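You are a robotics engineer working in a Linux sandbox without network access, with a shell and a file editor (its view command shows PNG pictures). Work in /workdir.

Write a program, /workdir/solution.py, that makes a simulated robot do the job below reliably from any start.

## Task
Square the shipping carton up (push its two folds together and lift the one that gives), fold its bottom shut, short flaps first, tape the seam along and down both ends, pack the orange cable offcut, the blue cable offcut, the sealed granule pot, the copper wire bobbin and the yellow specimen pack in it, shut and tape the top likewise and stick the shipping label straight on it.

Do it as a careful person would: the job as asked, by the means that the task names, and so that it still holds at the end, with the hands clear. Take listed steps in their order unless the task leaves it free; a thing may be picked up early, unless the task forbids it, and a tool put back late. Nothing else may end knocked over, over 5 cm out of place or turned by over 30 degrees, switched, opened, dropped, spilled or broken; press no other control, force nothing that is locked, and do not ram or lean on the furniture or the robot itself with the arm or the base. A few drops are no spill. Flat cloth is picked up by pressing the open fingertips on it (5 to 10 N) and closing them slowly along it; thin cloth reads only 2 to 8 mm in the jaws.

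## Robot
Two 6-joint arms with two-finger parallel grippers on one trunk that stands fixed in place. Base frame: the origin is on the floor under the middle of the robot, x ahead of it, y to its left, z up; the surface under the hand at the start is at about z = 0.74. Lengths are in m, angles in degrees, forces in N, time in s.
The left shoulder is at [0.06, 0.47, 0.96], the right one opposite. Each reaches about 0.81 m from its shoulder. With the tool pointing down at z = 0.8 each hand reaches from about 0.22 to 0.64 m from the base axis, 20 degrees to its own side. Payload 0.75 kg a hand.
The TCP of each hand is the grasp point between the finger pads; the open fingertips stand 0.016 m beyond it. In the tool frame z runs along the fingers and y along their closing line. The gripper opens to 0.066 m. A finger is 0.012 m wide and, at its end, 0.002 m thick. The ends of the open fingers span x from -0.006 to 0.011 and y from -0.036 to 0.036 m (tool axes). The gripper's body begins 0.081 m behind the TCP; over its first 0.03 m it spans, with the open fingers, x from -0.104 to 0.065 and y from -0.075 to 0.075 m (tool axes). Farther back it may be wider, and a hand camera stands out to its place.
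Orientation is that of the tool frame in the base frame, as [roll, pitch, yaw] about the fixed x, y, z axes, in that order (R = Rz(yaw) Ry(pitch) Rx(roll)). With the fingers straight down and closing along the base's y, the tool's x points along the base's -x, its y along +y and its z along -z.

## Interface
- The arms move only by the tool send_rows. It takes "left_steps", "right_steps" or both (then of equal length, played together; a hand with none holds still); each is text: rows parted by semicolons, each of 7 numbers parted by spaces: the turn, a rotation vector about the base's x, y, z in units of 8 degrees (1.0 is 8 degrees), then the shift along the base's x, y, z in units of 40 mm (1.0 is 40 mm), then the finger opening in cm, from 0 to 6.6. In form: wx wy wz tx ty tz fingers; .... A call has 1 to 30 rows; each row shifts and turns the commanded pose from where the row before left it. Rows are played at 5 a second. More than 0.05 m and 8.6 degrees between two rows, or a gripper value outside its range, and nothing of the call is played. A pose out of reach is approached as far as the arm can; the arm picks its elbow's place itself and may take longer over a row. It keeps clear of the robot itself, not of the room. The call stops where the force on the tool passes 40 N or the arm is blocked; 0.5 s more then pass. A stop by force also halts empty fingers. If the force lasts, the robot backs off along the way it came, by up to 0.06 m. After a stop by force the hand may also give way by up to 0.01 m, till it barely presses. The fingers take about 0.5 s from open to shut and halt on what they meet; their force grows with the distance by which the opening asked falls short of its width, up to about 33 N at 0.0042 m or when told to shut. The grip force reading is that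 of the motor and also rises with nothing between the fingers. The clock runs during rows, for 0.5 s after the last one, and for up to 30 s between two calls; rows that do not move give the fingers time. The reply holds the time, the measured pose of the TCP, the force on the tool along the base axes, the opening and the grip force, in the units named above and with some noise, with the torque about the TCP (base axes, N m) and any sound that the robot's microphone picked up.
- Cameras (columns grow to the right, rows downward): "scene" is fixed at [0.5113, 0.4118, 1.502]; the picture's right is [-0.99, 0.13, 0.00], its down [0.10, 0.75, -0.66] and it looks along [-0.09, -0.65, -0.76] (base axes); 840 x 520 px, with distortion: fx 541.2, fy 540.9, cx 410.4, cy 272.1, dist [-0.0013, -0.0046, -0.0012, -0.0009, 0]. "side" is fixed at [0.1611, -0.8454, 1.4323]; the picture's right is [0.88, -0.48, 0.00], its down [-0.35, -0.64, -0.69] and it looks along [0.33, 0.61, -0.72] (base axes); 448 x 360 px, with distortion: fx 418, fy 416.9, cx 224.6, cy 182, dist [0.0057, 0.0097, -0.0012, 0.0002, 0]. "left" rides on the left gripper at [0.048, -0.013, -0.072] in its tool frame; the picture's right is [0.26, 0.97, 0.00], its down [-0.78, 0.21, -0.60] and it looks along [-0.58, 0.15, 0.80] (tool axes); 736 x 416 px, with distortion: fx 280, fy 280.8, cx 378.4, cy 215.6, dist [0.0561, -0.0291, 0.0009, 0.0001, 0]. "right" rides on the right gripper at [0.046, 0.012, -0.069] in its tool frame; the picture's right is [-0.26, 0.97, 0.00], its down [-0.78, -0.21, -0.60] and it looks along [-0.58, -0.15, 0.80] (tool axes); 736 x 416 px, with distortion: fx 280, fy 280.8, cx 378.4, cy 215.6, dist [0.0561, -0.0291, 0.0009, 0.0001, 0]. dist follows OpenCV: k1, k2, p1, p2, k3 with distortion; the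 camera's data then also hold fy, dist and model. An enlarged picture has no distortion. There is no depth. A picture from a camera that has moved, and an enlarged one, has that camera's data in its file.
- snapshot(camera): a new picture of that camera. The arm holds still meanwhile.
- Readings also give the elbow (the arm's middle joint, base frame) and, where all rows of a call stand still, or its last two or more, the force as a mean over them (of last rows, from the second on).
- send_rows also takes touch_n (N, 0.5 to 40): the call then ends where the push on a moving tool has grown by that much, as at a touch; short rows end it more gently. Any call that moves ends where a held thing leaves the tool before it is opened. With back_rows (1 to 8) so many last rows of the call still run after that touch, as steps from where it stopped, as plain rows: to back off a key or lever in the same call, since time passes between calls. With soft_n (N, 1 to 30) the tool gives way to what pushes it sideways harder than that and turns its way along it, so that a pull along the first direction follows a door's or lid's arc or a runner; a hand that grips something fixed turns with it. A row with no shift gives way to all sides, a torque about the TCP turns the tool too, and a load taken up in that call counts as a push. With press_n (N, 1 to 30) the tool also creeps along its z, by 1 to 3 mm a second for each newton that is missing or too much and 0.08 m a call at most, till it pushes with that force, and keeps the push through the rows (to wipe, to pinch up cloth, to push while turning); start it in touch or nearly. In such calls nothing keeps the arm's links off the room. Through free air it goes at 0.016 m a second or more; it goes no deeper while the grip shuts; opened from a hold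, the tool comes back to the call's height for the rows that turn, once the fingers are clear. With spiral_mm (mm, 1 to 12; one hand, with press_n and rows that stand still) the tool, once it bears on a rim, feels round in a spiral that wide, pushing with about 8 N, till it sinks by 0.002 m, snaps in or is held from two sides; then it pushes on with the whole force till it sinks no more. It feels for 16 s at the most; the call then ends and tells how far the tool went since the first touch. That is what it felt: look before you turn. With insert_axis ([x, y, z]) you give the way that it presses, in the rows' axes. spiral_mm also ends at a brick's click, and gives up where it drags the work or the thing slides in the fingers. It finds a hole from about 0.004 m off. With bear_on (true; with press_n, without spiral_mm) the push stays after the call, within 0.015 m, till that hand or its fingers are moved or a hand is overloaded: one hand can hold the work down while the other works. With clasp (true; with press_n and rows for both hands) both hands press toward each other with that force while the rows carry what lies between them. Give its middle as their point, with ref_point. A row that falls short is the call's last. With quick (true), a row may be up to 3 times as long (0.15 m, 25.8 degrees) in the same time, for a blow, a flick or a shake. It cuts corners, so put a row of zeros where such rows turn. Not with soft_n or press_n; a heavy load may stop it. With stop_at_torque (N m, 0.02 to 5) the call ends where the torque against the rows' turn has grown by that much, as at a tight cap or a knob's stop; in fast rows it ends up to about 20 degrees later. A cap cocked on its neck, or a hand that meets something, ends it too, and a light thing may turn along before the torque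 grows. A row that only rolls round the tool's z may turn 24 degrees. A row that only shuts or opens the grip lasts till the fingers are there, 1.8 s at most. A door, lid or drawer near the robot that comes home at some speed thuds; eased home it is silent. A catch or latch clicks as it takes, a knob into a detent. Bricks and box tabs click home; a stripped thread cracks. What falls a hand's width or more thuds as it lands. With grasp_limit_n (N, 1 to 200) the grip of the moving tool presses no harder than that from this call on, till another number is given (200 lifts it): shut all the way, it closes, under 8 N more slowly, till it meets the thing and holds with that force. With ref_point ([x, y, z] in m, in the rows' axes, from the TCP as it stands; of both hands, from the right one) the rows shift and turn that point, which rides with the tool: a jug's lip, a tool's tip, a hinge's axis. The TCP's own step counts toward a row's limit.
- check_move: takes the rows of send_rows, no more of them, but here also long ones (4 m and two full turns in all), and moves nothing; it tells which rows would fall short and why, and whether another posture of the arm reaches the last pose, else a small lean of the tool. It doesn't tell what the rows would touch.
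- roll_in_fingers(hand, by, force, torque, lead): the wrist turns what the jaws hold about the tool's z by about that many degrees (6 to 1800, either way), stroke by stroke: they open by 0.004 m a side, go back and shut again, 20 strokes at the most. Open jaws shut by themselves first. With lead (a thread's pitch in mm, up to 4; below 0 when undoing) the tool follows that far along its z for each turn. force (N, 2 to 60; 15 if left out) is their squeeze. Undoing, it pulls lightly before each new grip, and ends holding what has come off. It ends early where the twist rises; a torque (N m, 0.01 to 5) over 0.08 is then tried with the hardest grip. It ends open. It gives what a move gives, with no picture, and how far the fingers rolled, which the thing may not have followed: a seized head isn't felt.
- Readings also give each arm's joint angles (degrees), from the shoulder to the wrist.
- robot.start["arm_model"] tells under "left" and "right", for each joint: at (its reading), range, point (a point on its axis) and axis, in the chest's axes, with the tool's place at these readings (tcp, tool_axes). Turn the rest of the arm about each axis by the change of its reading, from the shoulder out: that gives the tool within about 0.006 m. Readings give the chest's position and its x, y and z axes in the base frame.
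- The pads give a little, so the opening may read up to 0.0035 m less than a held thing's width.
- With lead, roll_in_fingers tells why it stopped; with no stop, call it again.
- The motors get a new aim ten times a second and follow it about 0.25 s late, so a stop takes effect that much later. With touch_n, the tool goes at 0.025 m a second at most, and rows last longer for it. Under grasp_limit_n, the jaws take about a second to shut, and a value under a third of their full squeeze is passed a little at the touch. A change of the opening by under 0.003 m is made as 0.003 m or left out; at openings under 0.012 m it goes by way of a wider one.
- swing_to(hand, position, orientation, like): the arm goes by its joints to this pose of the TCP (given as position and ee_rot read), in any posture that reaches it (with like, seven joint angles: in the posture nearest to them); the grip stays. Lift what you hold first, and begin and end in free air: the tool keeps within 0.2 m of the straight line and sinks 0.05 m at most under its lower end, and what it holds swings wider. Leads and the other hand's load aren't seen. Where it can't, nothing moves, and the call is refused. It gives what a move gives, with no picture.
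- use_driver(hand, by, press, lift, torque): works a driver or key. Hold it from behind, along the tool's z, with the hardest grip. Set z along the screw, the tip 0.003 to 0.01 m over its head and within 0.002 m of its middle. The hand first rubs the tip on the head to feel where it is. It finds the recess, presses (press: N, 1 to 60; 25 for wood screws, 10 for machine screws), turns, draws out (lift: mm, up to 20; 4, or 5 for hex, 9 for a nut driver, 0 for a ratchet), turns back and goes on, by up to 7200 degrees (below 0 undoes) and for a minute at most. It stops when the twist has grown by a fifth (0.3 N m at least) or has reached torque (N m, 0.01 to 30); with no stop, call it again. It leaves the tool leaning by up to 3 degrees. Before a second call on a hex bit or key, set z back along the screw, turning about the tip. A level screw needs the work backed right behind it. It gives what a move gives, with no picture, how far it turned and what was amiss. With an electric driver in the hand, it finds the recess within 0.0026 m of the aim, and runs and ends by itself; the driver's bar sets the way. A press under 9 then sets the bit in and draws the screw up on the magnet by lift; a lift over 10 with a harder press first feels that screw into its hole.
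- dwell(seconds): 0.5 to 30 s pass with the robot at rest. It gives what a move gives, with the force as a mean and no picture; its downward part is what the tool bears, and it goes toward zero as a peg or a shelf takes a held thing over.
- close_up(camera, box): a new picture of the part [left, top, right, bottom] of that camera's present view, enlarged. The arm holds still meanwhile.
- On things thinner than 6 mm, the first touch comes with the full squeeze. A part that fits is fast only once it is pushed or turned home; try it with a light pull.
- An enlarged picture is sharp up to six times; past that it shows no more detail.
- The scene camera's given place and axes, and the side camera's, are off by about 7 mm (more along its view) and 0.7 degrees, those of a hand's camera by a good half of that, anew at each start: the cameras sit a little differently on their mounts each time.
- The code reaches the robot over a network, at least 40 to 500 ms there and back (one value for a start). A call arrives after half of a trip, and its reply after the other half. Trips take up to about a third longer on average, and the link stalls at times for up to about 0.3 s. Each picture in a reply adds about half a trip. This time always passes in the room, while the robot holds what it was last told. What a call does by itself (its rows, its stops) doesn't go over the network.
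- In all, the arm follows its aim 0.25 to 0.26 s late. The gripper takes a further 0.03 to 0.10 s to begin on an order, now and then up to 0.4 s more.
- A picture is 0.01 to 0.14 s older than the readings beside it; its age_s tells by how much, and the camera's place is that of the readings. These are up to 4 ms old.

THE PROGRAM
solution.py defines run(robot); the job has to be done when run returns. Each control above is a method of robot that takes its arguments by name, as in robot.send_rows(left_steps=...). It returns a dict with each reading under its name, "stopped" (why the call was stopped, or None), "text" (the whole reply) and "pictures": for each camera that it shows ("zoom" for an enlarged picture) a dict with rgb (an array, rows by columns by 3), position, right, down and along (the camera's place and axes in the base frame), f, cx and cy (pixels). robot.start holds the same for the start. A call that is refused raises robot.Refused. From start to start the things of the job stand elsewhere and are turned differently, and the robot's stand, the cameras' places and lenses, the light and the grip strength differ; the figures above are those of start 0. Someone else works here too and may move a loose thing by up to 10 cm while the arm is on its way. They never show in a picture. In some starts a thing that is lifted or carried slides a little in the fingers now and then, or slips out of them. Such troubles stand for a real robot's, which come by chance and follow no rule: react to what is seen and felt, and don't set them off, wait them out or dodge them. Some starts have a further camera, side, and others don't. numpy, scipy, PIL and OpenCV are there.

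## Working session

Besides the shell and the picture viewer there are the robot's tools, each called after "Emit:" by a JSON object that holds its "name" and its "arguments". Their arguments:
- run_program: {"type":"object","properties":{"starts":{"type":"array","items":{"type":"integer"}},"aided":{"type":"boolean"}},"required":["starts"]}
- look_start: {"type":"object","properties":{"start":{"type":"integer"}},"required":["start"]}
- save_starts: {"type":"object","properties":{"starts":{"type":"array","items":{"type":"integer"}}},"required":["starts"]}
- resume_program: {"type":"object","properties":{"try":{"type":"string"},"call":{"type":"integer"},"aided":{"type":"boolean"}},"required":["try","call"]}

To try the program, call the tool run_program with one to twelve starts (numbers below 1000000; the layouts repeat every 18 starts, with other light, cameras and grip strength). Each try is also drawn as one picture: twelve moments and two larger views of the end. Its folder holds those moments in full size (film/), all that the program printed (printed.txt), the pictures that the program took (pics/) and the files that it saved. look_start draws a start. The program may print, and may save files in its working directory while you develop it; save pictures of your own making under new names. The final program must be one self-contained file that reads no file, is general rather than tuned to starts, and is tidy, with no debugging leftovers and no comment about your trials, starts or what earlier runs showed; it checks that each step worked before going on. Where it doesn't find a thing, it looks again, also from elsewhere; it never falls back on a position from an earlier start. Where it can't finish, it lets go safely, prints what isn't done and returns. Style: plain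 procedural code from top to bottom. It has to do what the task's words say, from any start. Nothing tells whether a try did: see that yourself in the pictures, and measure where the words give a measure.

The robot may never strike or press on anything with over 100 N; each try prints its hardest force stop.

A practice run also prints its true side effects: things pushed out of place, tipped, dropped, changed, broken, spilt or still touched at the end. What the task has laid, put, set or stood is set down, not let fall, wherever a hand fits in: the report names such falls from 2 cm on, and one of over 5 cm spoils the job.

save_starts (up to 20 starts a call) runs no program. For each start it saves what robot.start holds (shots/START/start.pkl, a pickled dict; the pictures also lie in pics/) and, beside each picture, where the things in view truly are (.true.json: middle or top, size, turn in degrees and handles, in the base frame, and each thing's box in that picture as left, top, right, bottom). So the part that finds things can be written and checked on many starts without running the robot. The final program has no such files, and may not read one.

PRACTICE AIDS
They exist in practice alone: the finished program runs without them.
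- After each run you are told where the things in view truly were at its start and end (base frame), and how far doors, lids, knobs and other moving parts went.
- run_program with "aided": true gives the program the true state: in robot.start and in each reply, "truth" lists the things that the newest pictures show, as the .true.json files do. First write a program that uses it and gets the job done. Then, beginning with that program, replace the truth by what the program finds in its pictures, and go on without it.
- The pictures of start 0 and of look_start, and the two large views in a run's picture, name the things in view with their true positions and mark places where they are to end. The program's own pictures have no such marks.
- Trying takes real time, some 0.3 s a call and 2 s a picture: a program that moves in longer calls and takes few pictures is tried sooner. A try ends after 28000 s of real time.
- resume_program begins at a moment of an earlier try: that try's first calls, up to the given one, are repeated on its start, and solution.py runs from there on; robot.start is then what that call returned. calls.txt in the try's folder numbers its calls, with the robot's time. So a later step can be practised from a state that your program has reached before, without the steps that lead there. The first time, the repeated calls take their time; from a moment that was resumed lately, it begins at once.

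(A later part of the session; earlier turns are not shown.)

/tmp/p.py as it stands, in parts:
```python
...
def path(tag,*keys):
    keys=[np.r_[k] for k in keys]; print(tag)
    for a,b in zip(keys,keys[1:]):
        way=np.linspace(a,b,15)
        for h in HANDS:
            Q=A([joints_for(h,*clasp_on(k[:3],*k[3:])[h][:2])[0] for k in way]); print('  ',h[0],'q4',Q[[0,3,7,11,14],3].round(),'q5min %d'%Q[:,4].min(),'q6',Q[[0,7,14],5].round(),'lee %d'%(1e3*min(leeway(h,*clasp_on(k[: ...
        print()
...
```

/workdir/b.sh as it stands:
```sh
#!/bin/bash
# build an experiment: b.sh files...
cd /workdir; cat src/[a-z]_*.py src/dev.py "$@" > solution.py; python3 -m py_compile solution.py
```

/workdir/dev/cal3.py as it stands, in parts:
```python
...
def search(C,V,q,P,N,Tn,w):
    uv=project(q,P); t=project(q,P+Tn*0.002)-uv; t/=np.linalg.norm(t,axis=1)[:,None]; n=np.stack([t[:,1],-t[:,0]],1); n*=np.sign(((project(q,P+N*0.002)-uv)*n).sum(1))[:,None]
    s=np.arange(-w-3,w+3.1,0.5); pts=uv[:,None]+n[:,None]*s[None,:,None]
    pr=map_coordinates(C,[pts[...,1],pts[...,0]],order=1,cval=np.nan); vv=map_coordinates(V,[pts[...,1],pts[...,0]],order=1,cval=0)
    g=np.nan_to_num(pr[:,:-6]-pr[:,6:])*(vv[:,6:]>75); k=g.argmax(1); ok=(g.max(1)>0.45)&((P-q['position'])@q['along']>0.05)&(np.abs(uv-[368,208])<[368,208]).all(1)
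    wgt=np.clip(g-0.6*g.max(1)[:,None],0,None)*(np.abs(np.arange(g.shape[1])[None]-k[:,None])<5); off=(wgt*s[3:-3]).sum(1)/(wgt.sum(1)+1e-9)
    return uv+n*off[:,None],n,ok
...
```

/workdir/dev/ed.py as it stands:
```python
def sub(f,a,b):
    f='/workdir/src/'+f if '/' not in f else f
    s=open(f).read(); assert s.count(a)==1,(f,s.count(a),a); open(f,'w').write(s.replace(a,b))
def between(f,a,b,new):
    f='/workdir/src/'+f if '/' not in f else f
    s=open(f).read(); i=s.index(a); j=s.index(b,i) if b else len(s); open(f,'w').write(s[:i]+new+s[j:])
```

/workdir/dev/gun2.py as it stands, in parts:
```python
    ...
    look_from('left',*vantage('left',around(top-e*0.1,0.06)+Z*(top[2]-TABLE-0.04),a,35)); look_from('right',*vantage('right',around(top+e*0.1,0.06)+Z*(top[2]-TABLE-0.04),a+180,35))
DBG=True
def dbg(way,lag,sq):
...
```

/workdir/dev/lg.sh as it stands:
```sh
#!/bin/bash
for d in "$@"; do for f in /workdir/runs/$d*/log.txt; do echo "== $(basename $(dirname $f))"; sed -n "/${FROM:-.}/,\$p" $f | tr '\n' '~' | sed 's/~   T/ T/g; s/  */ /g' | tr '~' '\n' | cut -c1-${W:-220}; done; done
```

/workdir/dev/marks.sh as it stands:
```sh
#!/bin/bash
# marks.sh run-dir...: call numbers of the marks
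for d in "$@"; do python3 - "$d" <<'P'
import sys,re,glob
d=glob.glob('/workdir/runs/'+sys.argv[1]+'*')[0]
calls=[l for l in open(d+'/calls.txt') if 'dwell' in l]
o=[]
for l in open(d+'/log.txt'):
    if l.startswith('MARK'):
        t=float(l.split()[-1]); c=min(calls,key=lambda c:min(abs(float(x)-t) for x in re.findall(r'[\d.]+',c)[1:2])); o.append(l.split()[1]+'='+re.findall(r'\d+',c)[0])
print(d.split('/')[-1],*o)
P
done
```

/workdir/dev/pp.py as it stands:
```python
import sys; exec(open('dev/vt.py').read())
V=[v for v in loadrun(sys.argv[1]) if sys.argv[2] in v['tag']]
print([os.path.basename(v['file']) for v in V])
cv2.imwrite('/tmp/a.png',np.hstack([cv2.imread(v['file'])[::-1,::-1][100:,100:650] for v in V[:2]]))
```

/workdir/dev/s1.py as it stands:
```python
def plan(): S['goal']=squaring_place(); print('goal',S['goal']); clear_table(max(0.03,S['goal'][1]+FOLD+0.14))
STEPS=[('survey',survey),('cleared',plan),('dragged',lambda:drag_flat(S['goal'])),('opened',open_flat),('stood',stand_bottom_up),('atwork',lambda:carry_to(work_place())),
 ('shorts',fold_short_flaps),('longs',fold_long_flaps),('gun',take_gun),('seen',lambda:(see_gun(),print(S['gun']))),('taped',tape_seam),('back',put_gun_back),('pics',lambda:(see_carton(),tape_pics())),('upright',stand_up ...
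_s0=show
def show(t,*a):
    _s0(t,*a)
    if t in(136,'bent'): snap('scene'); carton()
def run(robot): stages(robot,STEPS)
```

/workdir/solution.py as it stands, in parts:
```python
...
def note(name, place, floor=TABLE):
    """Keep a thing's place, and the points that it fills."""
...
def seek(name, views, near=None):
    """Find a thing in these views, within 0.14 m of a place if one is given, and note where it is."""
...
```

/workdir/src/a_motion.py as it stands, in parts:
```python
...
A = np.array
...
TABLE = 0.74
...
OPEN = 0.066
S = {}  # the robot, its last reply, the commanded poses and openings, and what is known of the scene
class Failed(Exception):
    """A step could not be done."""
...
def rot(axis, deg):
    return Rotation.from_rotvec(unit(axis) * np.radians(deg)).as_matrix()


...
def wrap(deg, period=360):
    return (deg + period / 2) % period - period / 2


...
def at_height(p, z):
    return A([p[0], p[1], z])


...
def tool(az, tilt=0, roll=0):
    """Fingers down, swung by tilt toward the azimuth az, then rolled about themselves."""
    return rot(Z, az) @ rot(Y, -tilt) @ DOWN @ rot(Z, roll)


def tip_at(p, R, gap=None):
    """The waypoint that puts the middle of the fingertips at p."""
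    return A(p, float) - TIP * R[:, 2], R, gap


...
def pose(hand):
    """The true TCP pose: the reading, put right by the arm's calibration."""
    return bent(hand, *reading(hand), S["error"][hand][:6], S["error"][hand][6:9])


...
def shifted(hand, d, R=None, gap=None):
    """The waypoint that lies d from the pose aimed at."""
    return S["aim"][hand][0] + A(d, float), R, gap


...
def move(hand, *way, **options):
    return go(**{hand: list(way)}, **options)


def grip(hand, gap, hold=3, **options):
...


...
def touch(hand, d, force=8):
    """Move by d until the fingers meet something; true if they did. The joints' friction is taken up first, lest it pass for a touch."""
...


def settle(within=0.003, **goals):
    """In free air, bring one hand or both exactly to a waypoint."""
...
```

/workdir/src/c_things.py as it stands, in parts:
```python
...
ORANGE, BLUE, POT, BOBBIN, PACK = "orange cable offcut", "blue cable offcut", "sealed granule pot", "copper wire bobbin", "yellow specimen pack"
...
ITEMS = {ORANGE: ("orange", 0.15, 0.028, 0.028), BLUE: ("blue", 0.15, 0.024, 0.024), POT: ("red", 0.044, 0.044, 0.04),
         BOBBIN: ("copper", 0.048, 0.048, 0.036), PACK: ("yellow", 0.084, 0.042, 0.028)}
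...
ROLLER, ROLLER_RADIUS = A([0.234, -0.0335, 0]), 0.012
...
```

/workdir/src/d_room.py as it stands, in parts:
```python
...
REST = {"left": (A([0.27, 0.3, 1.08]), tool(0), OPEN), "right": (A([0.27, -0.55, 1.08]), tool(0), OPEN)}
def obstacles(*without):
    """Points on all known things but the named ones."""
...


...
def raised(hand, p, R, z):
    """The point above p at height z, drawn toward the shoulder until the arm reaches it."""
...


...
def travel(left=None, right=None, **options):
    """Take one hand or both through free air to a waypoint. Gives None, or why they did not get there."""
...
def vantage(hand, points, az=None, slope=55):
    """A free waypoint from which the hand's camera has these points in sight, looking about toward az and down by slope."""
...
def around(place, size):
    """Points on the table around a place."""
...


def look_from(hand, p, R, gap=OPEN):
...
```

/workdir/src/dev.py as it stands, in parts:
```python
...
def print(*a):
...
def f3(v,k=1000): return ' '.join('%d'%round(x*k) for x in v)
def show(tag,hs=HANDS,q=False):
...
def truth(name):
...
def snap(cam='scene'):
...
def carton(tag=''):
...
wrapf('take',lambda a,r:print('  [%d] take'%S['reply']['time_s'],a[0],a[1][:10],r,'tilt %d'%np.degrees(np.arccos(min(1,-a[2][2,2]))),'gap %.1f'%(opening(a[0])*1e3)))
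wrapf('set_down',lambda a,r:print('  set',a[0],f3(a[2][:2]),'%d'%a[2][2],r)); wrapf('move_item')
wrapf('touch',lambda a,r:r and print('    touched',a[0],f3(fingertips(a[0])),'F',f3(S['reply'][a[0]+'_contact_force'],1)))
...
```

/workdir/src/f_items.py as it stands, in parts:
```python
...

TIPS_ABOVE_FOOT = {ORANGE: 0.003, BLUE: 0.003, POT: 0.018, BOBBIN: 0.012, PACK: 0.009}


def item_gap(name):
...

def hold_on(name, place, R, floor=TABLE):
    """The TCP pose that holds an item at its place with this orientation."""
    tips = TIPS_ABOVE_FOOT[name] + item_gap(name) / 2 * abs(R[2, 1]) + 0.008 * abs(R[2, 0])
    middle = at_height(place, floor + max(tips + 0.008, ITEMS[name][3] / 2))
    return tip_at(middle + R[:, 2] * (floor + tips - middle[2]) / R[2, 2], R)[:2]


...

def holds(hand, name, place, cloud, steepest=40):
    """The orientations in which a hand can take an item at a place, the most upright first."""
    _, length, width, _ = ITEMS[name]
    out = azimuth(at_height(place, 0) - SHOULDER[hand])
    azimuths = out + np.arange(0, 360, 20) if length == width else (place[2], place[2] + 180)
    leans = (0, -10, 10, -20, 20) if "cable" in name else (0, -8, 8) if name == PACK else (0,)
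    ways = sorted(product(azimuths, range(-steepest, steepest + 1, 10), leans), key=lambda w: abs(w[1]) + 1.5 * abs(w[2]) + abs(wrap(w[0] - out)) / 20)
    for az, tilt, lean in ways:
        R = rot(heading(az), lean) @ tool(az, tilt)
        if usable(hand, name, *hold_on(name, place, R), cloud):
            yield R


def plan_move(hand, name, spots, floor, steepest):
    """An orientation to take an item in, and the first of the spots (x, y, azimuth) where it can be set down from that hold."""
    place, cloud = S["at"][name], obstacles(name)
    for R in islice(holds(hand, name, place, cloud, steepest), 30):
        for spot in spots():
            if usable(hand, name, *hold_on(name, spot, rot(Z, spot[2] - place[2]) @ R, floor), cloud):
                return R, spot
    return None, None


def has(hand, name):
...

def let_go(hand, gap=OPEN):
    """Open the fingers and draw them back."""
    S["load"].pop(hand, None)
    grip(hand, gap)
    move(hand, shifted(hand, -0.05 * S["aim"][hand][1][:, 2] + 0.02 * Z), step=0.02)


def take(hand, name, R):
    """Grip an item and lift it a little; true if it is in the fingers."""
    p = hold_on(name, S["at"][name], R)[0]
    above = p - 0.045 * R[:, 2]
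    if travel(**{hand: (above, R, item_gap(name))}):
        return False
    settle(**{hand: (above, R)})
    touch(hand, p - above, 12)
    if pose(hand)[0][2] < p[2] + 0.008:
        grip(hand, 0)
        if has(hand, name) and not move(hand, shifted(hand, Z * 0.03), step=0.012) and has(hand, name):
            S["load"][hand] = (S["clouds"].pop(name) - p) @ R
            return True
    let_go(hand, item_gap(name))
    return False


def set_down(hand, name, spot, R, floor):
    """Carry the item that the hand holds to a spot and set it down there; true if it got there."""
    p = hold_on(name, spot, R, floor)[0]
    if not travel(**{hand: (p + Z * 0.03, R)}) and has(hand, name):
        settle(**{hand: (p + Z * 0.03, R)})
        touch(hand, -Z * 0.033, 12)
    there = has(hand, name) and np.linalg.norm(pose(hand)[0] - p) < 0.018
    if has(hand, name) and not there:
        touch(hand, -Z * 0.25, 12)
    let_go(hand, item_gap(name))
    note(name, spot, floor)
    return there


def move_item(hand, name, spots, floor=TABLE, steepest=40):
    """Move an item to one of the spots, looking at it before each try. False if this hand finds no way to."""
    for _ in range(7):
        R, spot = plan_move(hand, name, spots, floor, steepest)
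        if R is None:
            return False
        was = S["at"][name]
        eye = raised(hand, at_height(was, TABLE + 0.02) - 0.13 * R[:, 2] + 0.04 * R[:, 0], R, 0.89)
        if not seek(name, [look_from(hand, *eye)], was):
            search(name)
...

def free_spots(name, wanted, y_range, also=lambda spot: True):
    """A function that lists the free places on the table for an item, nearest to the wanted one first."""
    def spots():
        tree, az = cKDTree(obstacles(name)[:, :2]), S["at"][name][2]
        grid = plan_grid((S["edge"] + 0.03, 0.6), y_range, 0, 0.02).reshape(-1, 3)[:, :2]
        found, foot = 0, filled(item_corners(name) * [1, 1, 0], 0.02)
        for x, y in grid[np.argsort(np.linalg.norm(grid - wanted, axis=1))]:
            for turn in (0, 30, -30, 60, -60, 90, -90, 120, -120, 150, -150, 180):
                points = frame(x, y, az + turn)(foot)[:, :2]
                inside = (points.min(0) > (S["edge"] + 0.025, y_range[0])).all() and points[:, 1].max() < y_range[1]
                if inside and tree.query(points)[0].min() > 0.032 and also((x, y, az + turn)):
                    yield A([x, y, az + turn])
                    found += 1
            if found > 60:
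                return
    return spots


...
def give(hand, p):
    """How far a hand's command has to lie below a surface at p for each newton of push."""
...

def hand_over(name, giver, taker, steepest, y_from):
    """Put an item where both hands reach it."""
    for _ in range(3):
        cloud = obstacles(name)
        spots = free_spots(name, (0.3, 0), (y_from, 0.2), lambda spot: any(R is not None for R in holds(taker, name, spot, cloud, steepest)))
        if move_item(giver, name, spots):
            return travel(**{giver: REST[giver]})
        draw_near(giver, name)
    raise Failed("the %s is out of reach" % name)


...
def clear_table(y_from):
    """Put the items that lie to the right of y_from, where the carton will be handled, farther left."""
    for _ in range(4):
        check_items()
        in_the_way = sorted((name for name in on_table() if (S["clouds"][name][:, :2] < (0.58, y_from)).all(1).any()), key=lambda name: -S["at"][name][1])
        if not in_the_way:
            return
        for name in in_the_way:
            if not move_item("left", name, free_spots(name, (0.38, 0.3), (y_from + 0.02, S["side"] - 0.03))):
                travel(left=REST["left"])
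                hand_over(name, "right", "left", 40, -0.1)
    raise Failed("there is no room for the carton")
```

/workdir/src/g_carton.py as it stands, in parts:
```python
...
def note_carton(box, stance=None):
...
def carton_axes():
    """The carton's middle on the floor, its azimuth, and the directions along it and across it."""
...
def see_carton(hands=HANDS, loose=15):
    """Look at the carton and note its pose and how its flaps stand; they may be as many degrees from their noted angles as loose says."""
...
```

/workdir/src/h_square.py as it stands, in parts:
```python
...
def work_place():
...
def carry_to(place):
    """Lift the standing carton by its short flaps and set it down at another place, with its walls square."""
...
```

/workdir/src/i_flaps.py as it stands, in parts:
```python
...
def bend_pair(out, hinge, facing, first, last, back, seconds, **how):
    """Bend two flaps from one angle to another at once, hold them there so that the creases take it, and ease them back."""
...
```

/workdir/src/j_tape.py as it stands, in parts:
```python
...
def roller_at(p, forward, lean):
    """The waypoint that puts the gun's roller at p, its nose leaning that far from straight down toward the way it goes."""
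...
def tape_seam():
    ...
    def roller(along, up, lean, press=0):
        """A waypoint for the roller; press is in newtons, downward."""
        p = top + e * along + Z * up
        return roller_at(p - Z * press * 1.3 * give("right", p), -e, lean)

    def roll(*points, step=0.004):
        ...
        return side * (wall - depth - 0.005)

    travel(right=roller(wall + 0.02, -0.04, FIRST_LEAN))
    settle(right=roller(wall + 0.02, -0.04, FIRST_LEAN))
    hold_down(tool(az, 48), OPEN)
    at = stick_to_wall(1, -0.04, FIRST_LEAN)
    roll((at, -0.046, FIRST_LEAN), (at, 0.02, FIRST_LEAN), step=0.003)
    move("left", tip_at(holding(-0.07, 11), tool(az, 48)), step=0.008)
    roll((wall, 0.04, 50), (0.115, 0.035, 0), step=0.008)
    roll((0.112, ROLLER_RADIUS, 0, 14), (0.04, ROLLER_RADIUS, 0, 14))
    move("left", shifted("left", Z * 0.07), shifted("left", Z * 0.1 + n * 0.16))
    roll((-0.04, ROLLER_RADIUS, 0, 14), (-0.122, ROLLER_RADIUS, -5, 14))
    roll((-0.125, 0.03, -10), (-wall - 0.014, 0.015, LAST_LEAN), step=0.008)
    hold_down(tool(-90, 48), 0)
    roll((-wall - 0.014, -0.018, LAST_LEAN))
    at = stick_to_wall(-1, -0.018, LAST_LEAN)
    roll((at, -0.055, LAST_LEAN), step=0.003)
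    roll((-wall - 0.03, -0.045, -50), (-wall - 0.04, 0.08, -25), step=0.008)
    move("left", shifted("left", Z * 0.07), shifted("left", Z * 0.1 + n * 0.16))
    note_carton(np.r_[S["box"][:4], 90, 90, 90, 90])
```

```bash
cd /workdir; dev/lg.sh 066 | grep -v "^ *$"; dev/marks.sh 066; python3 dev/pp.py 066 tape
```

```text
== 066_start25
resumed 061_start25 0.0004 gun
[50.1138 -0.0268 -0.0017 0.0001 -0.0002]
MARK seen t= 456.5
 hold l(387 -172 933) e(2 -6 43) F(2 -5 20)
 rip
 cmd 127 -40 61 | est 136 2 -41 F 22 11 -6 | true 139 -1 -42 phi 60 a 50 tw 0 box 386 -162 -45
 rip, rip
 cmd 122 20 61 | est 126 2 18 F 3 3 -9 | true 131 -1 10 phi 58 a 50 tw 2 box 386 -162 -45
 cmd 115 35 0 | est 120 -1 38 F 7 10 3 | true 128 -1 35 phi 0 a 51 tw 0 box 386 -162 -45
 rip
 cmd 40 12 0 | est 60 0 9 F 8 8 6 | true 131 0 5 phi -5 a 51 tw 2 box 347 -122 -45
 snap
 cmd -122 12 -5 | est -114 -4 2 F 6 -9 -10 | true 130 -89 -3 phi -8 a 50 tw 1 box 311 66 -55
 cmd -149 15 -68 | est -150 1 22 F 16 -10 -6 | true 108 -86 22 phi -68 a 50 tw 0 box 308 73 -58
 hold l(381 -164 889) e(-4 2 0) F(-1 1 3)
 cmd -149 -18 -68 | est -149 2 6 F 2 -4 5 | true 101 -93 16 phi -74 a 49 tw 2 box 311 67 -54
 cmd -127 -18 -68 | est -142 4 7 F -25 8 4 | true 104 -91 15 phi -72 a 49 tw 2 box 311 66 -53
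 cmd -123 -18 -68 | est -139 4 7 F -25 6 4 | true 104 -93 15 phi -71 a 49 tw 1 box 311 65 -52
 cmd -119 -18 -68 | est -137 5 8 F -25 7 6 | true 105 -93 15 phi -70 a 49 tw 1 box 311 65 -52
 cmd -115 -18 -68 | est -136 6 9 F -27 5 6 | true 104 -93 13 phi -70 a 48 tw 0 box 312 65 -52
 cmd -111 -18 -68 | est -134 7 10 F -27 6 6 | true 106 -94 13 phi -69 a 48 tw 0 box 312 64 -52
 cmd -106 -55 -68 | est -126 11 -11 F -23 2 16 | true 113 79 11 phi -79 a 47 tw 6 box 183 -51 -49
 cmd -175 80 -25 | est -178 5 86 F 0 0 -10 | true 79 -120 87 phi -28 a 42 tw 0 box 310 72 -56
MARK taped t= 549.6
MARK back t= 570.0
FAILED pics the carton was not found
066_start25 seen=207 taped=235 back=241
[]Traceback (most recent call last):
  File "/workdir/dev/pp.py", line 4, in <module>
    cv2.imwrite('/tmp/a.png',np.hstack([cv2.imread(v['file'])[::-1,::-1][100:,100:650] for v in V[:2]]))
                             ~~~~~~~~~^^^^^^^^^^^^^^^^^^^^^^^^^^^^^^^^^^^^^^^^^^^^^^^^^^^^^^^^^^^^^^^^^
    return _nx.concatenate(arrs, 1, dtype=dtype, casting=casting)
           ~~~~~~~~~~~~~~~^^^^^^^^^^^^^^^^^^^^^^^^^^^^^^^^^^^^^^^
ValueError: need at least one array to concatenate
```

View /tmp/a.png

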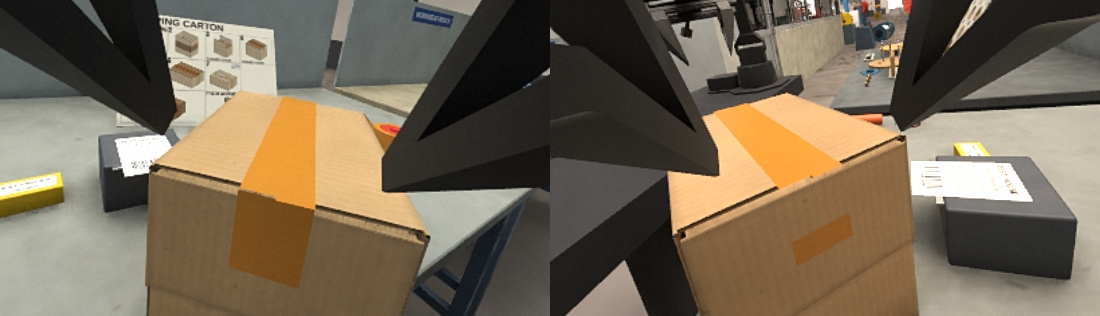

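```bash
cd /workdir; python3 - <<'E'
import sys; sys.path.insert(0,'dev')
from ed import *
sub('j_tape.py','''    roll((wall, 0.04, 50), (0.115, 0.035, 0), step=0.008)
    roll((0.112, ROLLER_RADIUS, 0, 14), (0.04, ROLLER_RADIUS, 0, 14))
''','''    roll((wall, 0.04, 50), (0.104, 0.035, 0), step=0.008)
    settle(right=roller(0.104, 0.035, 0))
    roll((0.104, ROLLER_RADIUS, 0, 14))
    roll((0.04, ROLLER_RADIUS, 0, 14))
''')
sub('j_tape.py','(-0.122, ROLLER_RADIUS, -5, 14))','(-0.118, ROLLER_RADIUS, -5, 14))')
E
./b.sh dev/gun2.py dev/s1.py
```

```text
(no output)
```

Emit:
{"name": "resume_program", "arguments": {"try": "061_start25", "call": 203, "aided": true}}

```text
start 25: the program ran to its end; ended at 653 s after 86 calls; force stops 0; side effects: none; picture: runs/067_start25/film.png
truly, at the start (base frame, m): shipping carton middle [0.439, -0.29, 0.742], turned -89.0 degrees; orange cable offcut middle [0.369, 0.113, 0.754], turned -89.0 degrees; shipping carton inside top [0.395, -0.291, 0.828], turned -89.0 degrees; blue cable offcut middle [0.449, -0.012, 0.752], turned -10.0 degrees; sealed granule pot middle [0.495, 0.064, 0.76], turned 109.0 degrees; copper wire bobbin middle [0.409, -0.092, 0.758], turned 73.0 degrees; yellow specimen pack middle [0.644, 0.076, 0.754], turned 4.0 degrees; shipping label middle [0.599, -0.072, 0.815], turned -92.0 degrees; spindle tube middle [0.55, 0.7, 0.788], turned -90.0 degrees; drum stave middle [0.511, 0.783, 0.792], turned 180.0 degrees; shipping carton left bottom flap middle [0.349, -0.256, 0.749], turned to 0.0 degrees (shut 90.0, open 0.0); drum stave middle [0.553, 0.783, 0.792], turned 180.0 degrees; shipping carton front bottom flap middle [0.345, -0.291, 0.742], turned to 0.0 degrees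 (shut 90.0, open 0.0); shipping carton left wall middle [0.439, -0.255, 0.749], turned to 2.0 degrees (shut 90.0, open 0.0); drum stave middle [0.595, 0.783, 0.792], turned 180.0 degrees; shipping carton left top flap middle [0.529, -0.254, 0.749], turned to 0.0 degrees (shut 90.0, open 0.0)
truly, at the end (base frame, m): shipping carton middle [0.484, -0.237, 0.792], turned -91.0 degrees; orange cable offcut middle [0.41, 0.289, 0.754], turned 1.0 degrees; shipping carton inside top [0.397, -0.235, 0.748], turned -91.0 degrees; blue cable offcut middle [0.425, 0.161, 0.752], turned 50.0 degrees; sealed granule pot middle [0.374, 0.208, 0.76], turned 106.0 degrees; copper wire bobbin middle [0.553, 0.284, 0.758], turned 73.0 degrees; yellow specimen pack middle [0.644, 0.076, 0.754], turned 4.0 degrees; shipping label middle [0.599, -0.072, 0.815], turned -92.0 degrees; shipping carton left top flap middle [0.399, -0.115, 0.882], turned to 0.0 degrees (shut 90.0, open 0.0); shipping carton left wall middle [0.399, -0.115, 0.792], turned to 88.6 degrees (shut 90.0, open 0.0); shipping carton back top flap middle [0.311, -0.237, 0.886], turned to 0.7 degrees (shut 90.0, open 0.0); shipping carton front top flap middle [0.484, -0.237, 0.886], turned to -0.4 degrees (shut 90.0, open 0.0); shipping carton right top flap middle [0.395, -0.359, 0.882], turned to 0.0 degrees (shut 90.0, open 0.0); shipping carton left bottom flap middle [0.399, -0.158, 0.746], turned to 89.9 degrees (shut 90.0, open 0.0); shipping carton back wall middle [0.31, -0.237, 0.792], turned to 91.4 degrees (shut 90.0, open 0.0); shipping carton back bottom flap middle [0.353, -0.238, 0.742], turned to 90.1 degrees (shut 90.0, open 0.0)
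truly, parts that move: shipping carton left bottom flap turns from 90 (shut) to 0 (open) degrees: 0 at the start, 0 to 90 on the way, 89.9 at the end; shipping carton front bottom flap turns from 90 (shut) to 0 (open) degrees: 0 at the start, 0 to 90.3 on the way, 90.2 at the end; shipping carton left wall turns from 90 (shut) to 0 (open) degrees: 2 at the start, 2 to 88.7 on the way, 88.6 at the end; shipping carton left top flap turns from 90 (shut) to 0 (open) degrees: 0 at the start, 0 to 0 on the way, 0 at the end; shipping carton back bottom flap turns from 90 (shut) to 0 (open) degrees: 52.3 at the start, 52.3 to 90.3 on the way, 90.1 at the end; shipping carton right bottom flap turns from 90 (shut) to 0 (open) degrees: 88.4 at the start, 88.4 to 90 on the way, 89.9 at the end; shipping carton right wall turns from 90 (shut) to 0 (open) degrees: 88.7 at the start, 88.6 to 88.7 on the way, 88.6 at the end; shipping carton back wall turns from 90 (shut) to 0 (open) degrees: 91.3 at the start, 91.3 to 91.4 on the way, 91.4 at the end
```

```bash
cd /workdir; dev/lg.sh 067 | grep -v "^ *$" | cut -c1-110; dev/marks.sh 067; rm /tmp/a.png; python3 dev/pp.py 067 tape
```

```text
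== 067_start25
resumed 061_start25 0.0004 gun
[50.0269 -0.0294 -0.0018 0.0001 0.0001]
MARK seen t= 456.5
 hold l(387 -172 934) e(1 -5 43) F(0 -3 19)
 rip
 cmd 127 -40 61 | est 136 2 -40 F 21 9 -7 | true 139 -1 -42 phi 60 a 50 tw 0 box 386 -162 -45
 rip, rip
 cmd 122 20 61 | est 126 1 20 F -2 0 -10 | true 131 1 12 phi 59 a 50 tw 2 box 385 -162 -45
 cmd 104 35 0 | est 108 0 39 F 6 10 1 | true 119 -2 35 phi 0 a 50 tw 0 box 385 -161 -45
 rip
 cmd 104 12 0 | est 106 7 14 F 5 9 12 | true 112 1 12 phi 0 a 48 tw 0 box 385 -162 -45
 rip, rip, rip
 cmd 40 12 0 | est 43 4 13 F 5 7 10 | true 47 -5 12 phi 0 a 47 tw -1 box 385 -161 -45
 rip, rip, rip, rip, rip, rip
 rip
 cmd -118 12 -5 | est -117 4 11 F 3 -7 0 | true -100 0 10 phi -4 a 47 tw -1 box 374 -158 -46
 rip
 cmd -149 15 -68 | est -150 1 19 F 12 -7 -5 | true -141 -11 18 phi -68 a 47 tw -1 box 388 -163 -46
 hold l(385 -171 933) e(0 -4 43) F(7 -9 20)
 cmd -149 -18 -68 | est -149 0 -15 F -3 2 -2 | true -140 -8 -13 phi -68 a 47 tw -1 box 386 -162 -45
 rip
 cmd -127 -18 -68 | est -137 2 -17 F -19 9 -5 | true -133 -9 -24 phi -64 a 46 tw -4 box 386 -162 -45
 rip
 cmd -122 -55 -68 | est -131 1 -55 F -5 -2 -1 | true -134 -12 -68 phi -61 a 46 tw -6 box 386 -162 -45
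 snap
 cmd -175 80 -25 | est -177 3 81 F 0 -1 -10 | true -182 0 78 phi -21 a 49 tw -5 box 386 -162 -45
MARK taped t= 544.9
MARK back t= 565.2
 BOX bottom up 386 -165 -46 2 90 90 92 90 agree 0.74 T C(326 -223 876) yaw-45 W=89 bb=90 fb=90 lb=90 rb=90
MARK pics t= 582.0
 place [ 0.39 -0.24 -90. ]
 c 386 -170 876 -49 40 0 lag 8 sq 6 None
 c 388 -210 876 -72 40 0 lag 9 sq 6 None
 BOX bottom up 391 -239 -90 -5 90 90 92 90 agree 0.65 T C(307 -238 876) yaw-89 W=89 bb=90 fb=90 lb=90 rb=90
 STOP left: row 16 (row 16: the arm is stretched; short by 0.01 m and 0.0 degrees)
 c 391 -239 865 -90 81 180 lag 11 sq 5 None
 c 391 -239 924 -90 87 180 lag 9 sq 5 None
 c 391 -239 960 -90 90 174 lag 8 sq 6 None
 c 391 -239 960 -90 90 128 lag 8 sq 6 None
 c 391 -239 960 -90 90 81 lag 9 sq 7 None
 c 391 -239 960 -90 90 35 lag 10 sq 6 None
 c 391 -239 948 -90 89 0 lag 9 sq 7 None
 c 391 -239 876 -90 84 0 lag 9 sq 7 None
 BOX upright 393 -239 -92 2 1 3 3 2 agree 0.76 T C(484 -237 792) yaw-91 W=89 bb=90 fb=90 lb=90
MARK upright t= 653.1
067_start25 seen=207 taped=232 back=238 pics=247 upright=289
['289_left.png', '291_right.png', '294_left.png', '296_left.png']
```

View /tmp/a.png

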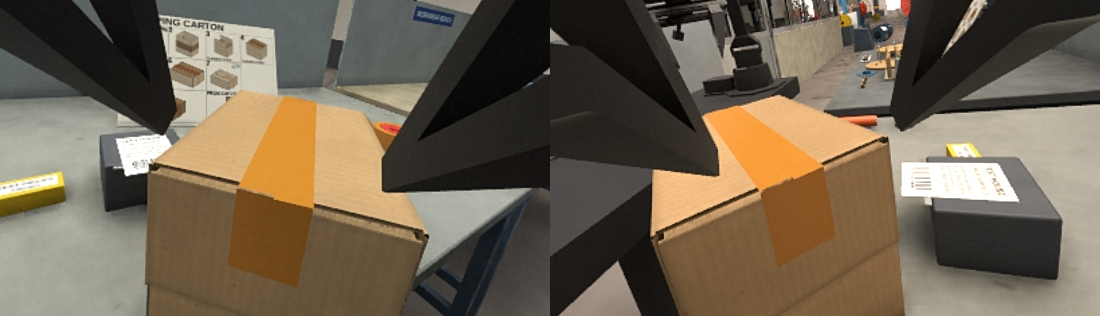

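```bash
cd /workdir; ls runs/*/pics/*zoom* | head -30 | tr '\n' ' '; python3 -c "
import cv2
im=cv2.imread('runs/064_start25/pics/269_left.png')[::-1,::-1][170:340,20:240]
cv2.imwrite('/tmp/a.png',cv2.resize(im,None,fx=4,fy=4,interpolation=cv2.INTER_CUBIC))"; grep -h -A12 -i "label" shots/25/pics/000_scene.true.json | tr -d ' \n' | cut -c1-900
```

```text
runs/002_start14/pics/001_zoom.json runs/002_start14/pics/001_zoom.png runs/002_start14/pics/002_zoom.json runs/002_start14/pics/002_zoom.png runs/002_start14/pics/003_zoom.json runs/002_start14/pics/003_zoom.png runs/002_start14/pics/004_zoom.json runs/002_start14/pics/004_zoom.png runs/002_start14/pics/005_zoom.json runs/002_start14/pics/005_zoom.png runs/002_start14/pics/006_zoom.json runs/002_start14/pics/006_zoom.png runs/012_start14/pics/027_zoom.json runs/012_start14/pics/027_zoom.png runs/012_start14/pics/031_zoom.json runs/012_start14/pics/031_zoom.png runs/013_start14/pics/023_zoom.json runs/013_start14/pics/023_zoom.png runs/013_start14/pics/027_zoom.json runs/013_start14/pics/027_zoom.png runs/013_start14/pics/030_zoom.json runs/013_start14/pics/030_zoom.png runs/013_start14/pics/032_zoom.json runs/013_start14/pics/032_zoom.png runs/014_start14/pics/029_zoom.json runs/014_start14/pics/029_zoom.png runs/014_start14/pics/036_zoom.json runs/014_start14/pics/036_zoom.png runs/014_start14/pics/043_zoom.json runs/014_start14/pics/043_zoom.png grep: shots/25/pics/000_scene.true.json: No such file or directory
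```

View /tmp/a.png

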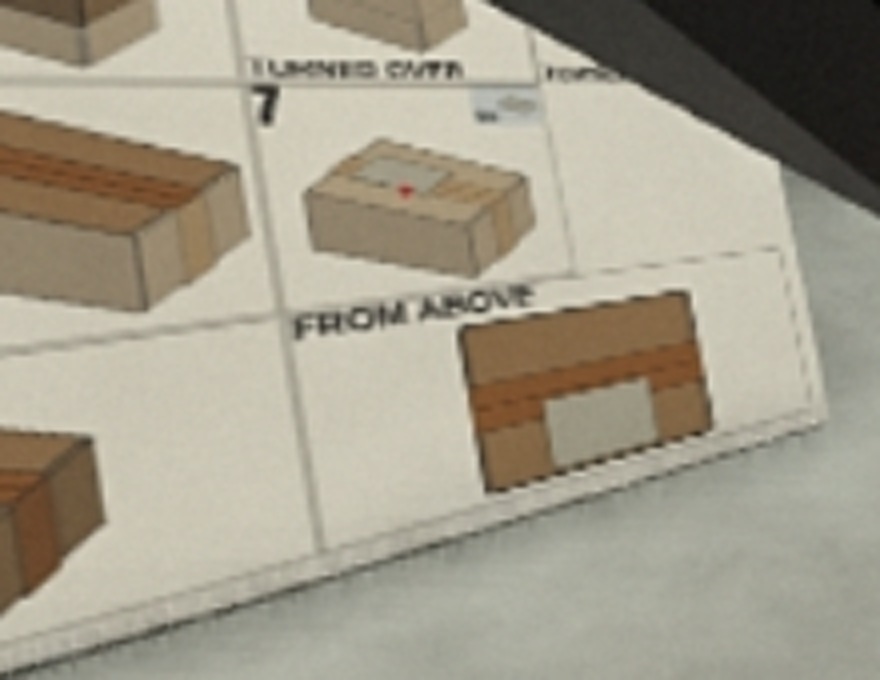

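```bash
cd /workdir; python3 - <<'E'
import sys; sys.path.insert(0,'dev')
from ed import *
sub('f_items.py','''TIPS_ABOVE_FOOT = {ORANGE: 0.003, BLUE: 0.003, POT: 0.018, BOBBIN: 0.012, PACK: 0.009}
''','''TIPS_ABOVE_FOOT = {ORANGE: 0.003, BLUE: 0.003, POT: 0.018, BOBBIN: 0.012, PACK: 0.009}
ANY_TILT = range(-40, 41, 10)
''')
sub('f_items.py','def holds(hand, name, place, cloud, steepest=40):','def holds(hand, name, place, cloud, tilts=ANY_TILT):')
sub('f_items.py','product(azimuths, range(-steepest, steepest + 1, 10), leans)','product(azimuths, tilts, leans)')
sub('f_items.py','def plan_move(hand, name, spots, floor, steepest):','def plan_move(hand, name, spots):')
sub('f_items.py','holds(hand, name, place, cloud, steepest), 30)','holds(hand, name, place, cloud), 30)')
sub('f_items.py','rot(Z, spot[2] - place[2]) @ R, floor), cloud)','rot(Z, spot[2] - place[2]) @ R), cloud)')
between('f_items.py','def take(hand, name, R):','def free_spots','''def take(hand, name, R):
    """Look at an item once more, grip it and lift it a little; true if it is in the fingers."""
    was = S["at"][name]
    eye = raised(hand, at_height(was, TABLE + 0.02) - 0.13 * R[:, 2] + 0.04 * R[:, 0], R, 0.89)
    if not seek(name, [look_from(hand, *eye)], was):
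        search(name)
    now = S["at"][name]
    now[2] = was[2] if name in (POT, BOBBIN) else was[2] + wrap(now[2] - was[2], 180)
    p, R = hold_on(name, now, rot(Z, now[2] - was[2]) @ R)
    above = p - 0.045 * R[:, 2]
    if np.linalg.norm((now - was) * [1, 1, 0.001]) > 0.012 or travel(**{hand: (above, R, item_gap(name))}):
        return False
    settle(**{hand: (above, R)})
    touch(hand, p - above, 12)
    if pose(hand)[0][2] < p[2] + 0.008:
        grip(hand, 0)
        p, R = pose(hand)
        if has(hand, name) and not move(hand, shifted(hand, Z * 0.03), step=0.012) and has(hand, name):
            S["load"][hand] = (S["clouds"].pop(name) - p) @ R
            S["held"] = (at_height(now, TABLE + ITEMS[name][3] / 2) - p) @ R
            return True
    let_go(hand, item_gap(name))
    return False


def holding_at(name, spot, R, floor):
    """The TCP position at which the held item stands on a spot."""
    return at_height(spot, floor + ITEMS[name][3] / 2) - R @ S["held"]


def set_down(hand, name, spot, R):
    """Carry the item that the hand holds to a spot on the table and set it down there; true if it got there."""
    p = holding_at(name, spot, R, TABLE)
    if not travel(**{hand: (p + Z * 0.03, R)}) and has(hand, name):
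        settle(**{hand: (p + Z * 0.03, R)})
        touch(hand, -Z * 0.033, 12)
    there = has(hand, name) and np.linalg.norm(pose(hand)[0] - p) < 0.018
    if has(hand, name) and not there:
        touch(hand, -Z * 0.25, 12)
    let_go(hand, item_gap(name))
    note(name, spot)
    return there


def move_item(hand, name, spots):
    """Move an item to one of the spots. False if this hand finds no way to."""
    for _ in range(7):
        R, spot = plan_move(hand, name, spots)
        if R is None:
            return False
        turn = spot[2] - S["at"][name][2]
        if take(hand, name, R):
            if set_down(hand, name, spot, rot(Z, turn) @ R):
                return True
            search(name)
    raise Failed("the %s could not be moved" % name)


''')
sub('f_items.py','def hand_over(name, giver, taker, steepest, y_from):','def hand_over(name, giver, taker, tilts=ANY_TILT):')
sub('f_items.py','(y_from, 0.2), lambda spot: any(R is not None for R in holds(taker, name, spot, cloud, steepest)))','(-0.1, 0.2), lambda spot: any(R is not None for R in holds(taker, name, spot, cloud, tilts)))')
sub('f_items.py','hand_over(name, "right", "left", 40, -0.1)','hand_over(name, "right", "left")')
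sub('f_items.py','''def let_go(hand, gap=OPEN):
    """Open the fingers and draw them back."""''','''def let_go(hand, gap=OPEN, away=None):
    """Open the fingers and draw them back, or some other way."""''')
sub('f_items.py','shifted(hand, -0.05 * S["aim"][hand][1][:, 2] + 0.02 * Z), step=0.02)','shifted(hand, -0.05 * S["aim"][hand][1][:, 2] + 0.02 * Z if away is None else away), step=0.02)')
sub('f_items.py','''def hold_on(name, place, R, floor=TABLE):''','''def hold_on(name, place, R):''')
sub('f_items.py','''    middle = at_height(place, floor + max(tips + 0.008, ITEMS[name][3] / 2))
    return tip_at(middle + R[:, 2] * (floor + tips - middle[2]) / R[2, 2], R)[:2]''','''    middle = at_height(place, TABLE + max(tips + 0.008, ITEMS[name][3] / 2))
    return tip_at(middle + R[:, 2] * (TABLE + tips - middle[2]) / R[2, 2], R)[:2]''')
sub('j_tape.py','roller_at(p - Z * press * 1.3 * give("right", p), -e, lean)','roller_at(p - press * give("right", p) * (1.3 * Z + 0.3 * n), -e, lean)')
E
cat > src/k_pack.py <<'E'


# ---------------------------------------------------------------- packing

FLOOR = TABLE + 0.008
# where each item goes, along the carton and across it, and the hand's azimuth against the carton's, its tilt and its lean;
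# the tall ones stand in the middle, clear of the short flaps
PACKING = {ORANGE: (-0.018, 0.044, 0, 0, 22), BLUE: (-0.018, -0.044, 0, 0, -22), POT: (0, 0, 0, 0, 0),
           BOBBIN: (0.052, 0, 180, -10, 0), PACK: (-0.072, 0, 0, -20, 0)}


def packing_pose(name):
    centre, az, e, n = carton_axes()
    along, across, turn, tilt, lean = PACKING[name]
    R = rot(e, lean) @ tool(az + turn, tilt)
    return holding_at(name, centre + e * along + n * across, R, FLOOR), R


def put_in(name):
    """Lower the item that the right hand holds into the carton and let go; true if it got there."""
    for _ in range(3):
        p, R = packing_pose(name)
        travel(right=(p + Z * 0.21, R))
        see_carton(["left"], 5)
        p, R = packing_pose(name)
        if not has("right", name):
            break
        move("right", (p + Z * 0.21, R), (p + Z * 0.135,), step=0.015)
        settle(right=(p + Z * 0.135, R))
        move("right", (p + Z * 0.05,), step=0.008); show('in','right')
        if pose("right")[0][2] < p[2] + 0.058:
            touch("right", -Z * 0.05, 12); show('down','right')
        if pose("right")[0][2] < p[2] + 0.018:
            there = has("right", name)
            let_go("right", item_gap(name), Z * 0.21)
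            return there
        move("right", (p + Z * 0.21,), step=0.02)
    if has("right", name):
        raise Failed("the %s would not go into the carton" % name)
    let_go("right", OPEN, Z * 0.02)
    return False


def pack(name):
    """The left hand passes an item to the right one, which reaches into the carton."""
    tilts = [PACKING[name][3]]
    for _ in range(8):
        R = next(holds("right", name, S["at"][name], obstacles(name), tilts), None)
        if R is None:
            travel(right=REST["right"])
            hand_over(name, "left", "right", tilts)
            continue
        travel(left=REST["left"])
        if take("right", name, R):
            if put_in(name):
                return S["packed"].append(name)
            search(name)
    raise Failed("the %s could not be packed" % name)
E
cat >> dev/gun2.py <<'E'
def inside():
    c,a,e,n=carton_axes(); S['tag']='inside'; look_from('right',*vantage('right',around(c,0.09),-90 if abs(a+90)<20 else a,82))
    print('   IN',*['%s(%s)'%(k.split()[-1][:3],f3(A(t['centre']-c-Z*TABLE)@rot(Z,a))) for k in ITEMS for t in [truth(k)] if t and np.linalg.norm((t['centre']-c)[:2])<0.14]); carton()
def creep():
    _, az, e, _ = carton_axes()
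    f=lambda hand,t: tool(az, np.interp(t, (90, 135), (36, 24))) if hand == "left" else tool(az + 180, 18)
    global wait; w0=wait
    for k,first in((1,None),(3,60)):
        wait=lambda s:[w0(30) for _ in range(k)]
        bend_pair(e, (0.12, 0.006), f, first or min(S["box"][4:6]) - 22, 132, 70, 25); w0(5); snap('scene'); carton('rest')
    wait=w0; note_carton(np.r_[S["box"][:4], 85, 85, S["box"][6:]]); see_carton()
E
python3 - <<'E'
s=open('/workdir/dev/s1.py').read()
s=s.replace("('upright',stand_upright)]","('upright',stand_upright),*[('p'+k.split()[0],lambda k=k:(pack(k),inside())) for k in ITEMS],('atwork2',lambda:(carry_to(work_place()),inside())),('shorts2',creep),('longs2',fold_long_flaps)]")
open('/workdir/dev/s1.py','w').write(s)
E
sed -i "s/wrapf('set_down',lambda a,r:print('  set',a\[0\],f3(a\[2\]\[:2\]),'%d'%a\[2\]\[2\],r))/wrapf('set_down',lambda a,r:print('  set',a[0],f3(a[2][:2]),'%d'%a[2][2],r))/" src/dev.py; sed -i 's/^DBG=True/DBG=False/' dev/gun2.py; ./b.sh dev/gun2.py dev/s1.py; grep -n "floor\|steepest" src/*.py | grep -v '"""' | cut -c1-140
```

```text
src/e_survey.py:13:def note(name, place, floor=TABLE):
src/e_survey.py:22:    S["clouds"][name] = np.concatenate([filled(frame(*place, floor)(part)) for part in parts])
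src/f_items.py:83:def holding_at(name, spot, R, floor):
src/f_items.py:85:    return at_height(spot, floor + ITEMS[name][3] / 2) - R @ S["held"]
```

Emit:
{"name": "resume_program", "arguments": {"try": "067_start25", "call": 289, "aided": true}}

```text
start 25: the program ran to its end; ended at 1281 s after 260 calls; force stops 2, the hardest at 40 N; side effects: none; picture: runs/068_start25/film.png
truly, at the start (base frame, m): shipping carton middle [0.439, -0.29, 0.742], turned -89.0 degrees; orange cable offcut middle [0.369, 0.113, 0.754], turned -89.0 degrees; shipping carton inside top [0.395, -0.291, 0.828], turned -89.0 degrees; blue cable offcut middle [0.449, -0.012, 0.752], turned -10.0 degrees; sealed granule pot middle [0.495, 0.064, 0.76], turned 109.0 degrees; copper wire bobbin middle [0.409, -0.092, 0.758], turned 73.0 degrees; yellow specimen pack middle [0.644, 0.076, 0.754], turned 4.0 degrees; shipping label middle [0.599, -0.072, 0.815], turned -92.0 degrees; spindle tube middle [0.55, 0.7, 0.788], turned -90.0 degrees; drum stave middle [0.511, 0.783, 0.792], turned 180.0 degrees; shipping carton left bottom flap middle [0.349, -0.256, 0.749], turned to 0.0 degrees (shut 90.0, open 0.0); drum stave middle [0.553, 0.783, 0.792], turned 180.0 degrees; shipping carton front bottom flap middle [0.345, -0.291, 0.742], turned to 0.0 degrees (shut 90.0, open 0.0); shipping carton left wall middle [0.439, -0.255, 0.749], turned to 2.0 degrees (shut 90.0, open 0.0); drum stave middle [0.595, 0.783, 0.792], turned 180.0 degrees; shipping carton left top flap middle [0.529, -0.254, 0.749], turned to 0.0 degrees (shut 90.0, open 0.0)
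truly, at the end (base frame, m): shipping carton middle [0.413, -0.045, 0.792], turned -28.0 degrees; orange cable offcut middle [0.362, -0.119, 0.761], turned -28.0 degrees; blue cable offcut middle [0.335, -0.184, 0.759], turned -28.0 degrees; sealed granule pot middle [0.362, -0.16, 0.763], turned 22.0 degrees; copper wire bobbin middle [0.411, -0.185, 0.765], turned 87.0 degrees; yellow specimen pack middle [0.301, -0.127, 0.761], turned 62.0 degrees; shipping label middle [0.599, -0.072, 0.815], turned -92.0 degrees; shipping carton front top flap middle [0.412, -0.048, 0.886], turned to 3.3 degrees (shut 90.0, open 0.0); shipping carton back top flap middle [0.332, -0.198, 0.886], turned to 1.3 degrees (shut 90.0, open 0.0); shipping carton left top flap middle [0.303, -0.085, 0.844], turned to 83.0 degrees (shut 90.0, open 0.0); shipping carton right top flap middle [0.443, -0.16, 0.848], turned to 78.3 degrees (shut 90.0, open 0.0); shipping carton back wall middle [0.332, -0.199, 0.792], turned to 90.3 degrees (shut 90.0, open 0.0); shipping carton left wall middle [0.265, -0.065, 0.792], turned to 89.7 degrees (shut 90.0, open 0.0); shipping carton front bottom flap middle [0.393, -0.084, 0.742], turned to 90.0 degrees (shut 90.0, open 0.0); label feeder middle [0.625, -0.074, 0.777], turned -92.0 degrees; shipping carton right wall middle [0.48, -0.18, 0.792], turned to 89.7 degrees (shut 90.0, open 0.0)
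truly, parts that move: shipping carton left bottom flap turns from 90 (shut) to 0 (open) degrees: 0 at the start, 0 to 90 on the way, 89.7 at the end; shipping carton front bottom flap turns from 90 (shut) to 0 (open) degrees: 0 at the start, 0 to 90.3 on the way, 90 at the end; shipping carton left wall turns from 90 (shut) to 0 (open) degrees: 2 at the start, 2 to 89.7 on the way, 89.7 at the end; shipping carton left top flap turns from 90 (shut) to 0 (open) degrees: 0 at the start, -28.3 to 137 on the way, 83 at the end; shipping carton back bottom flap turns from 90 (shut) to 0 (open) degrees: 52.3 at the start, 52.3 to 90.3 on the way, 90 at the end; shipping carton right bottom flap turns from 90 (shut) to 0 (open) degrees: 88.4 at the start, 88.4 to 90 on the way, 89.7 at the end; shipping carton right wall turns from 90 (shut) to 0 (open) degrees: 88.7 at the start, 88.6 to 89.7 on the way, 89.7 at the end; shipping carton back wall turns from 90 (shut) to 0 (open) degrees: 91.3 at the start, 90.3 to 91.4 on the way, 90.3 at the end
```

```bash
cd /workdir; W=150 dev/lg.sh 068 | grep -v "^ *$" | grep -v "^ BOX upright" ; dev/marks.sh 068
```

```text
== 068_start25
resumed 067_start25 0.0003 upright
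 [671] take left orange cab True tilt 0 gap 27.2
 set left 392 0 60 True
 [701] take right orange cab True tilt 0 gap 27.9
 in r(452 -216 815) e(6 3 17) F(2 -3 18)
 in r(444 -219 799) e(0 1 1) F(3 1 2)
 down r(443 -221 750) e(-1 0 2) F(-2 -2 4)
 IN off(-20 54 21) T C(485 -237 792) yaw-91 W=89 lb=90
MARK porange t= 744.1
 [760] take left blue cable True tilt 0 gap 24.8
 set left 372 0 79 True
 [791] take right blue cable True tilt 0 gap 24.8
 in r(347 -219 801) e(-1 -1 1) F(2 2 3)
 down r(345 -222 753) e(-3 -3 2) F(-2 -3 5)
 IN off(-20 52 21) off(-16 -50 19) T C(485 -237 792) yaw-91 W=89 bb=90
MARK pblue t= 823.9
 [838] take left sealed gra True tilt 0 gap 40.1
 set left 352 0 -89 True
 [866] take right sealed gra True tilt 0 gap 40.1
 in r(387 -242 815) e(-2 -1 1) F(1 1 4)
 down r(387 -242 766) e(-2 -1 2) F(2 2 3)
 IN off(-20 56 21) off(-16 -46 19) pot(2 -2 24) T C(485 -237 792) yaw-91 W=89 bb=90 rt=-2
MARK psealed t= 895.5
 [910] take left copper wir True tilt 0 gap 42.2
 set left 352 0 72 True
 [941] take right copper wir True tilt 9 gap 43.9
 in r(386 -298 813) e(-2 -1 2) F(2 1 0)
 down r(386 -298 763) e(-2 -1 2) F(2 1 1)
 IN off(-22 54 21) off(-17 -48 19) pot(0 -3 24) bob(53 0 25) T C(485 -237 792) yaw-91 W=89 bb=90 rt=-2
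MARK pcopper t= 975.1
 [1002] take left yellow spe True tilt 21 gap 41.5
 set left 352 40 -88 True
 [1034] take right yellow spe True tilt 20 gap 40.1
 in r(394 -171 806) e(0 -1 -1) F(2 2 3)
 down r(393 -172 758) e(0 -2 1) F(2 0 6)
 IN off(-20 55 21) off(-17 -46 19) pot(0 -2 24) bob(53 1 25) pac(-70 4 21) T C(485 -240 792) yaw-90 W=89 bb=90 lt=2 rt=-2
MARK pyellow t= 1059.1
 STOP left: row 9 (row 9: the arm is stretched; short by 0.006 m and 4.0 degrees)
 STOP left: row 2 (row 2: the arm is stretched; short by 0.042 m and 4.0 degrees)
 gaps 2.4 2.7
 IN off(-12 50 21) off(-10 -51 19) pot(8 -6 23) bob(61 -5 25) pac(-63 0 21) T C(450 -97 792) yaw-48 W=89 bb=90 lt=-13 rt=-16
MARK atwork2 t= 1090.9
 bent l(341 -102 807) e(4 1 3) F(-4 9 4) r(426 -203 807) e(-5 4 3) F(-9 -3 5) T C(450 -97 792) yaw-48 W=89 bb=90 lb=90 rb=90 lt=132 rt=125 T rest C(45
 bent l(338 -100 811) e(2 3 7) F(-4 9 2) r(428 -208 806) e(-3 -1 2) F(-9 -1 5) T C(450 -97 792) yaw-48 W=89 bb=90 lb=90 rb=90 lt=132 rt=129 T rest C(4
MARK shorts2 t= 1259.1
 STOP stopped in row 16 (right hand): F passed its limit at 40 N (the readings are from after th
 STOP stopped in row 3 (left hand): F passed its limit at 40 N (the readings are from after the 
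FAILED longs2 the carton was not found
068_start25 porange=336 pblue=376 psealed=413 pcopper=453 pyellow=498 atwork2=511 shorts2=535
```

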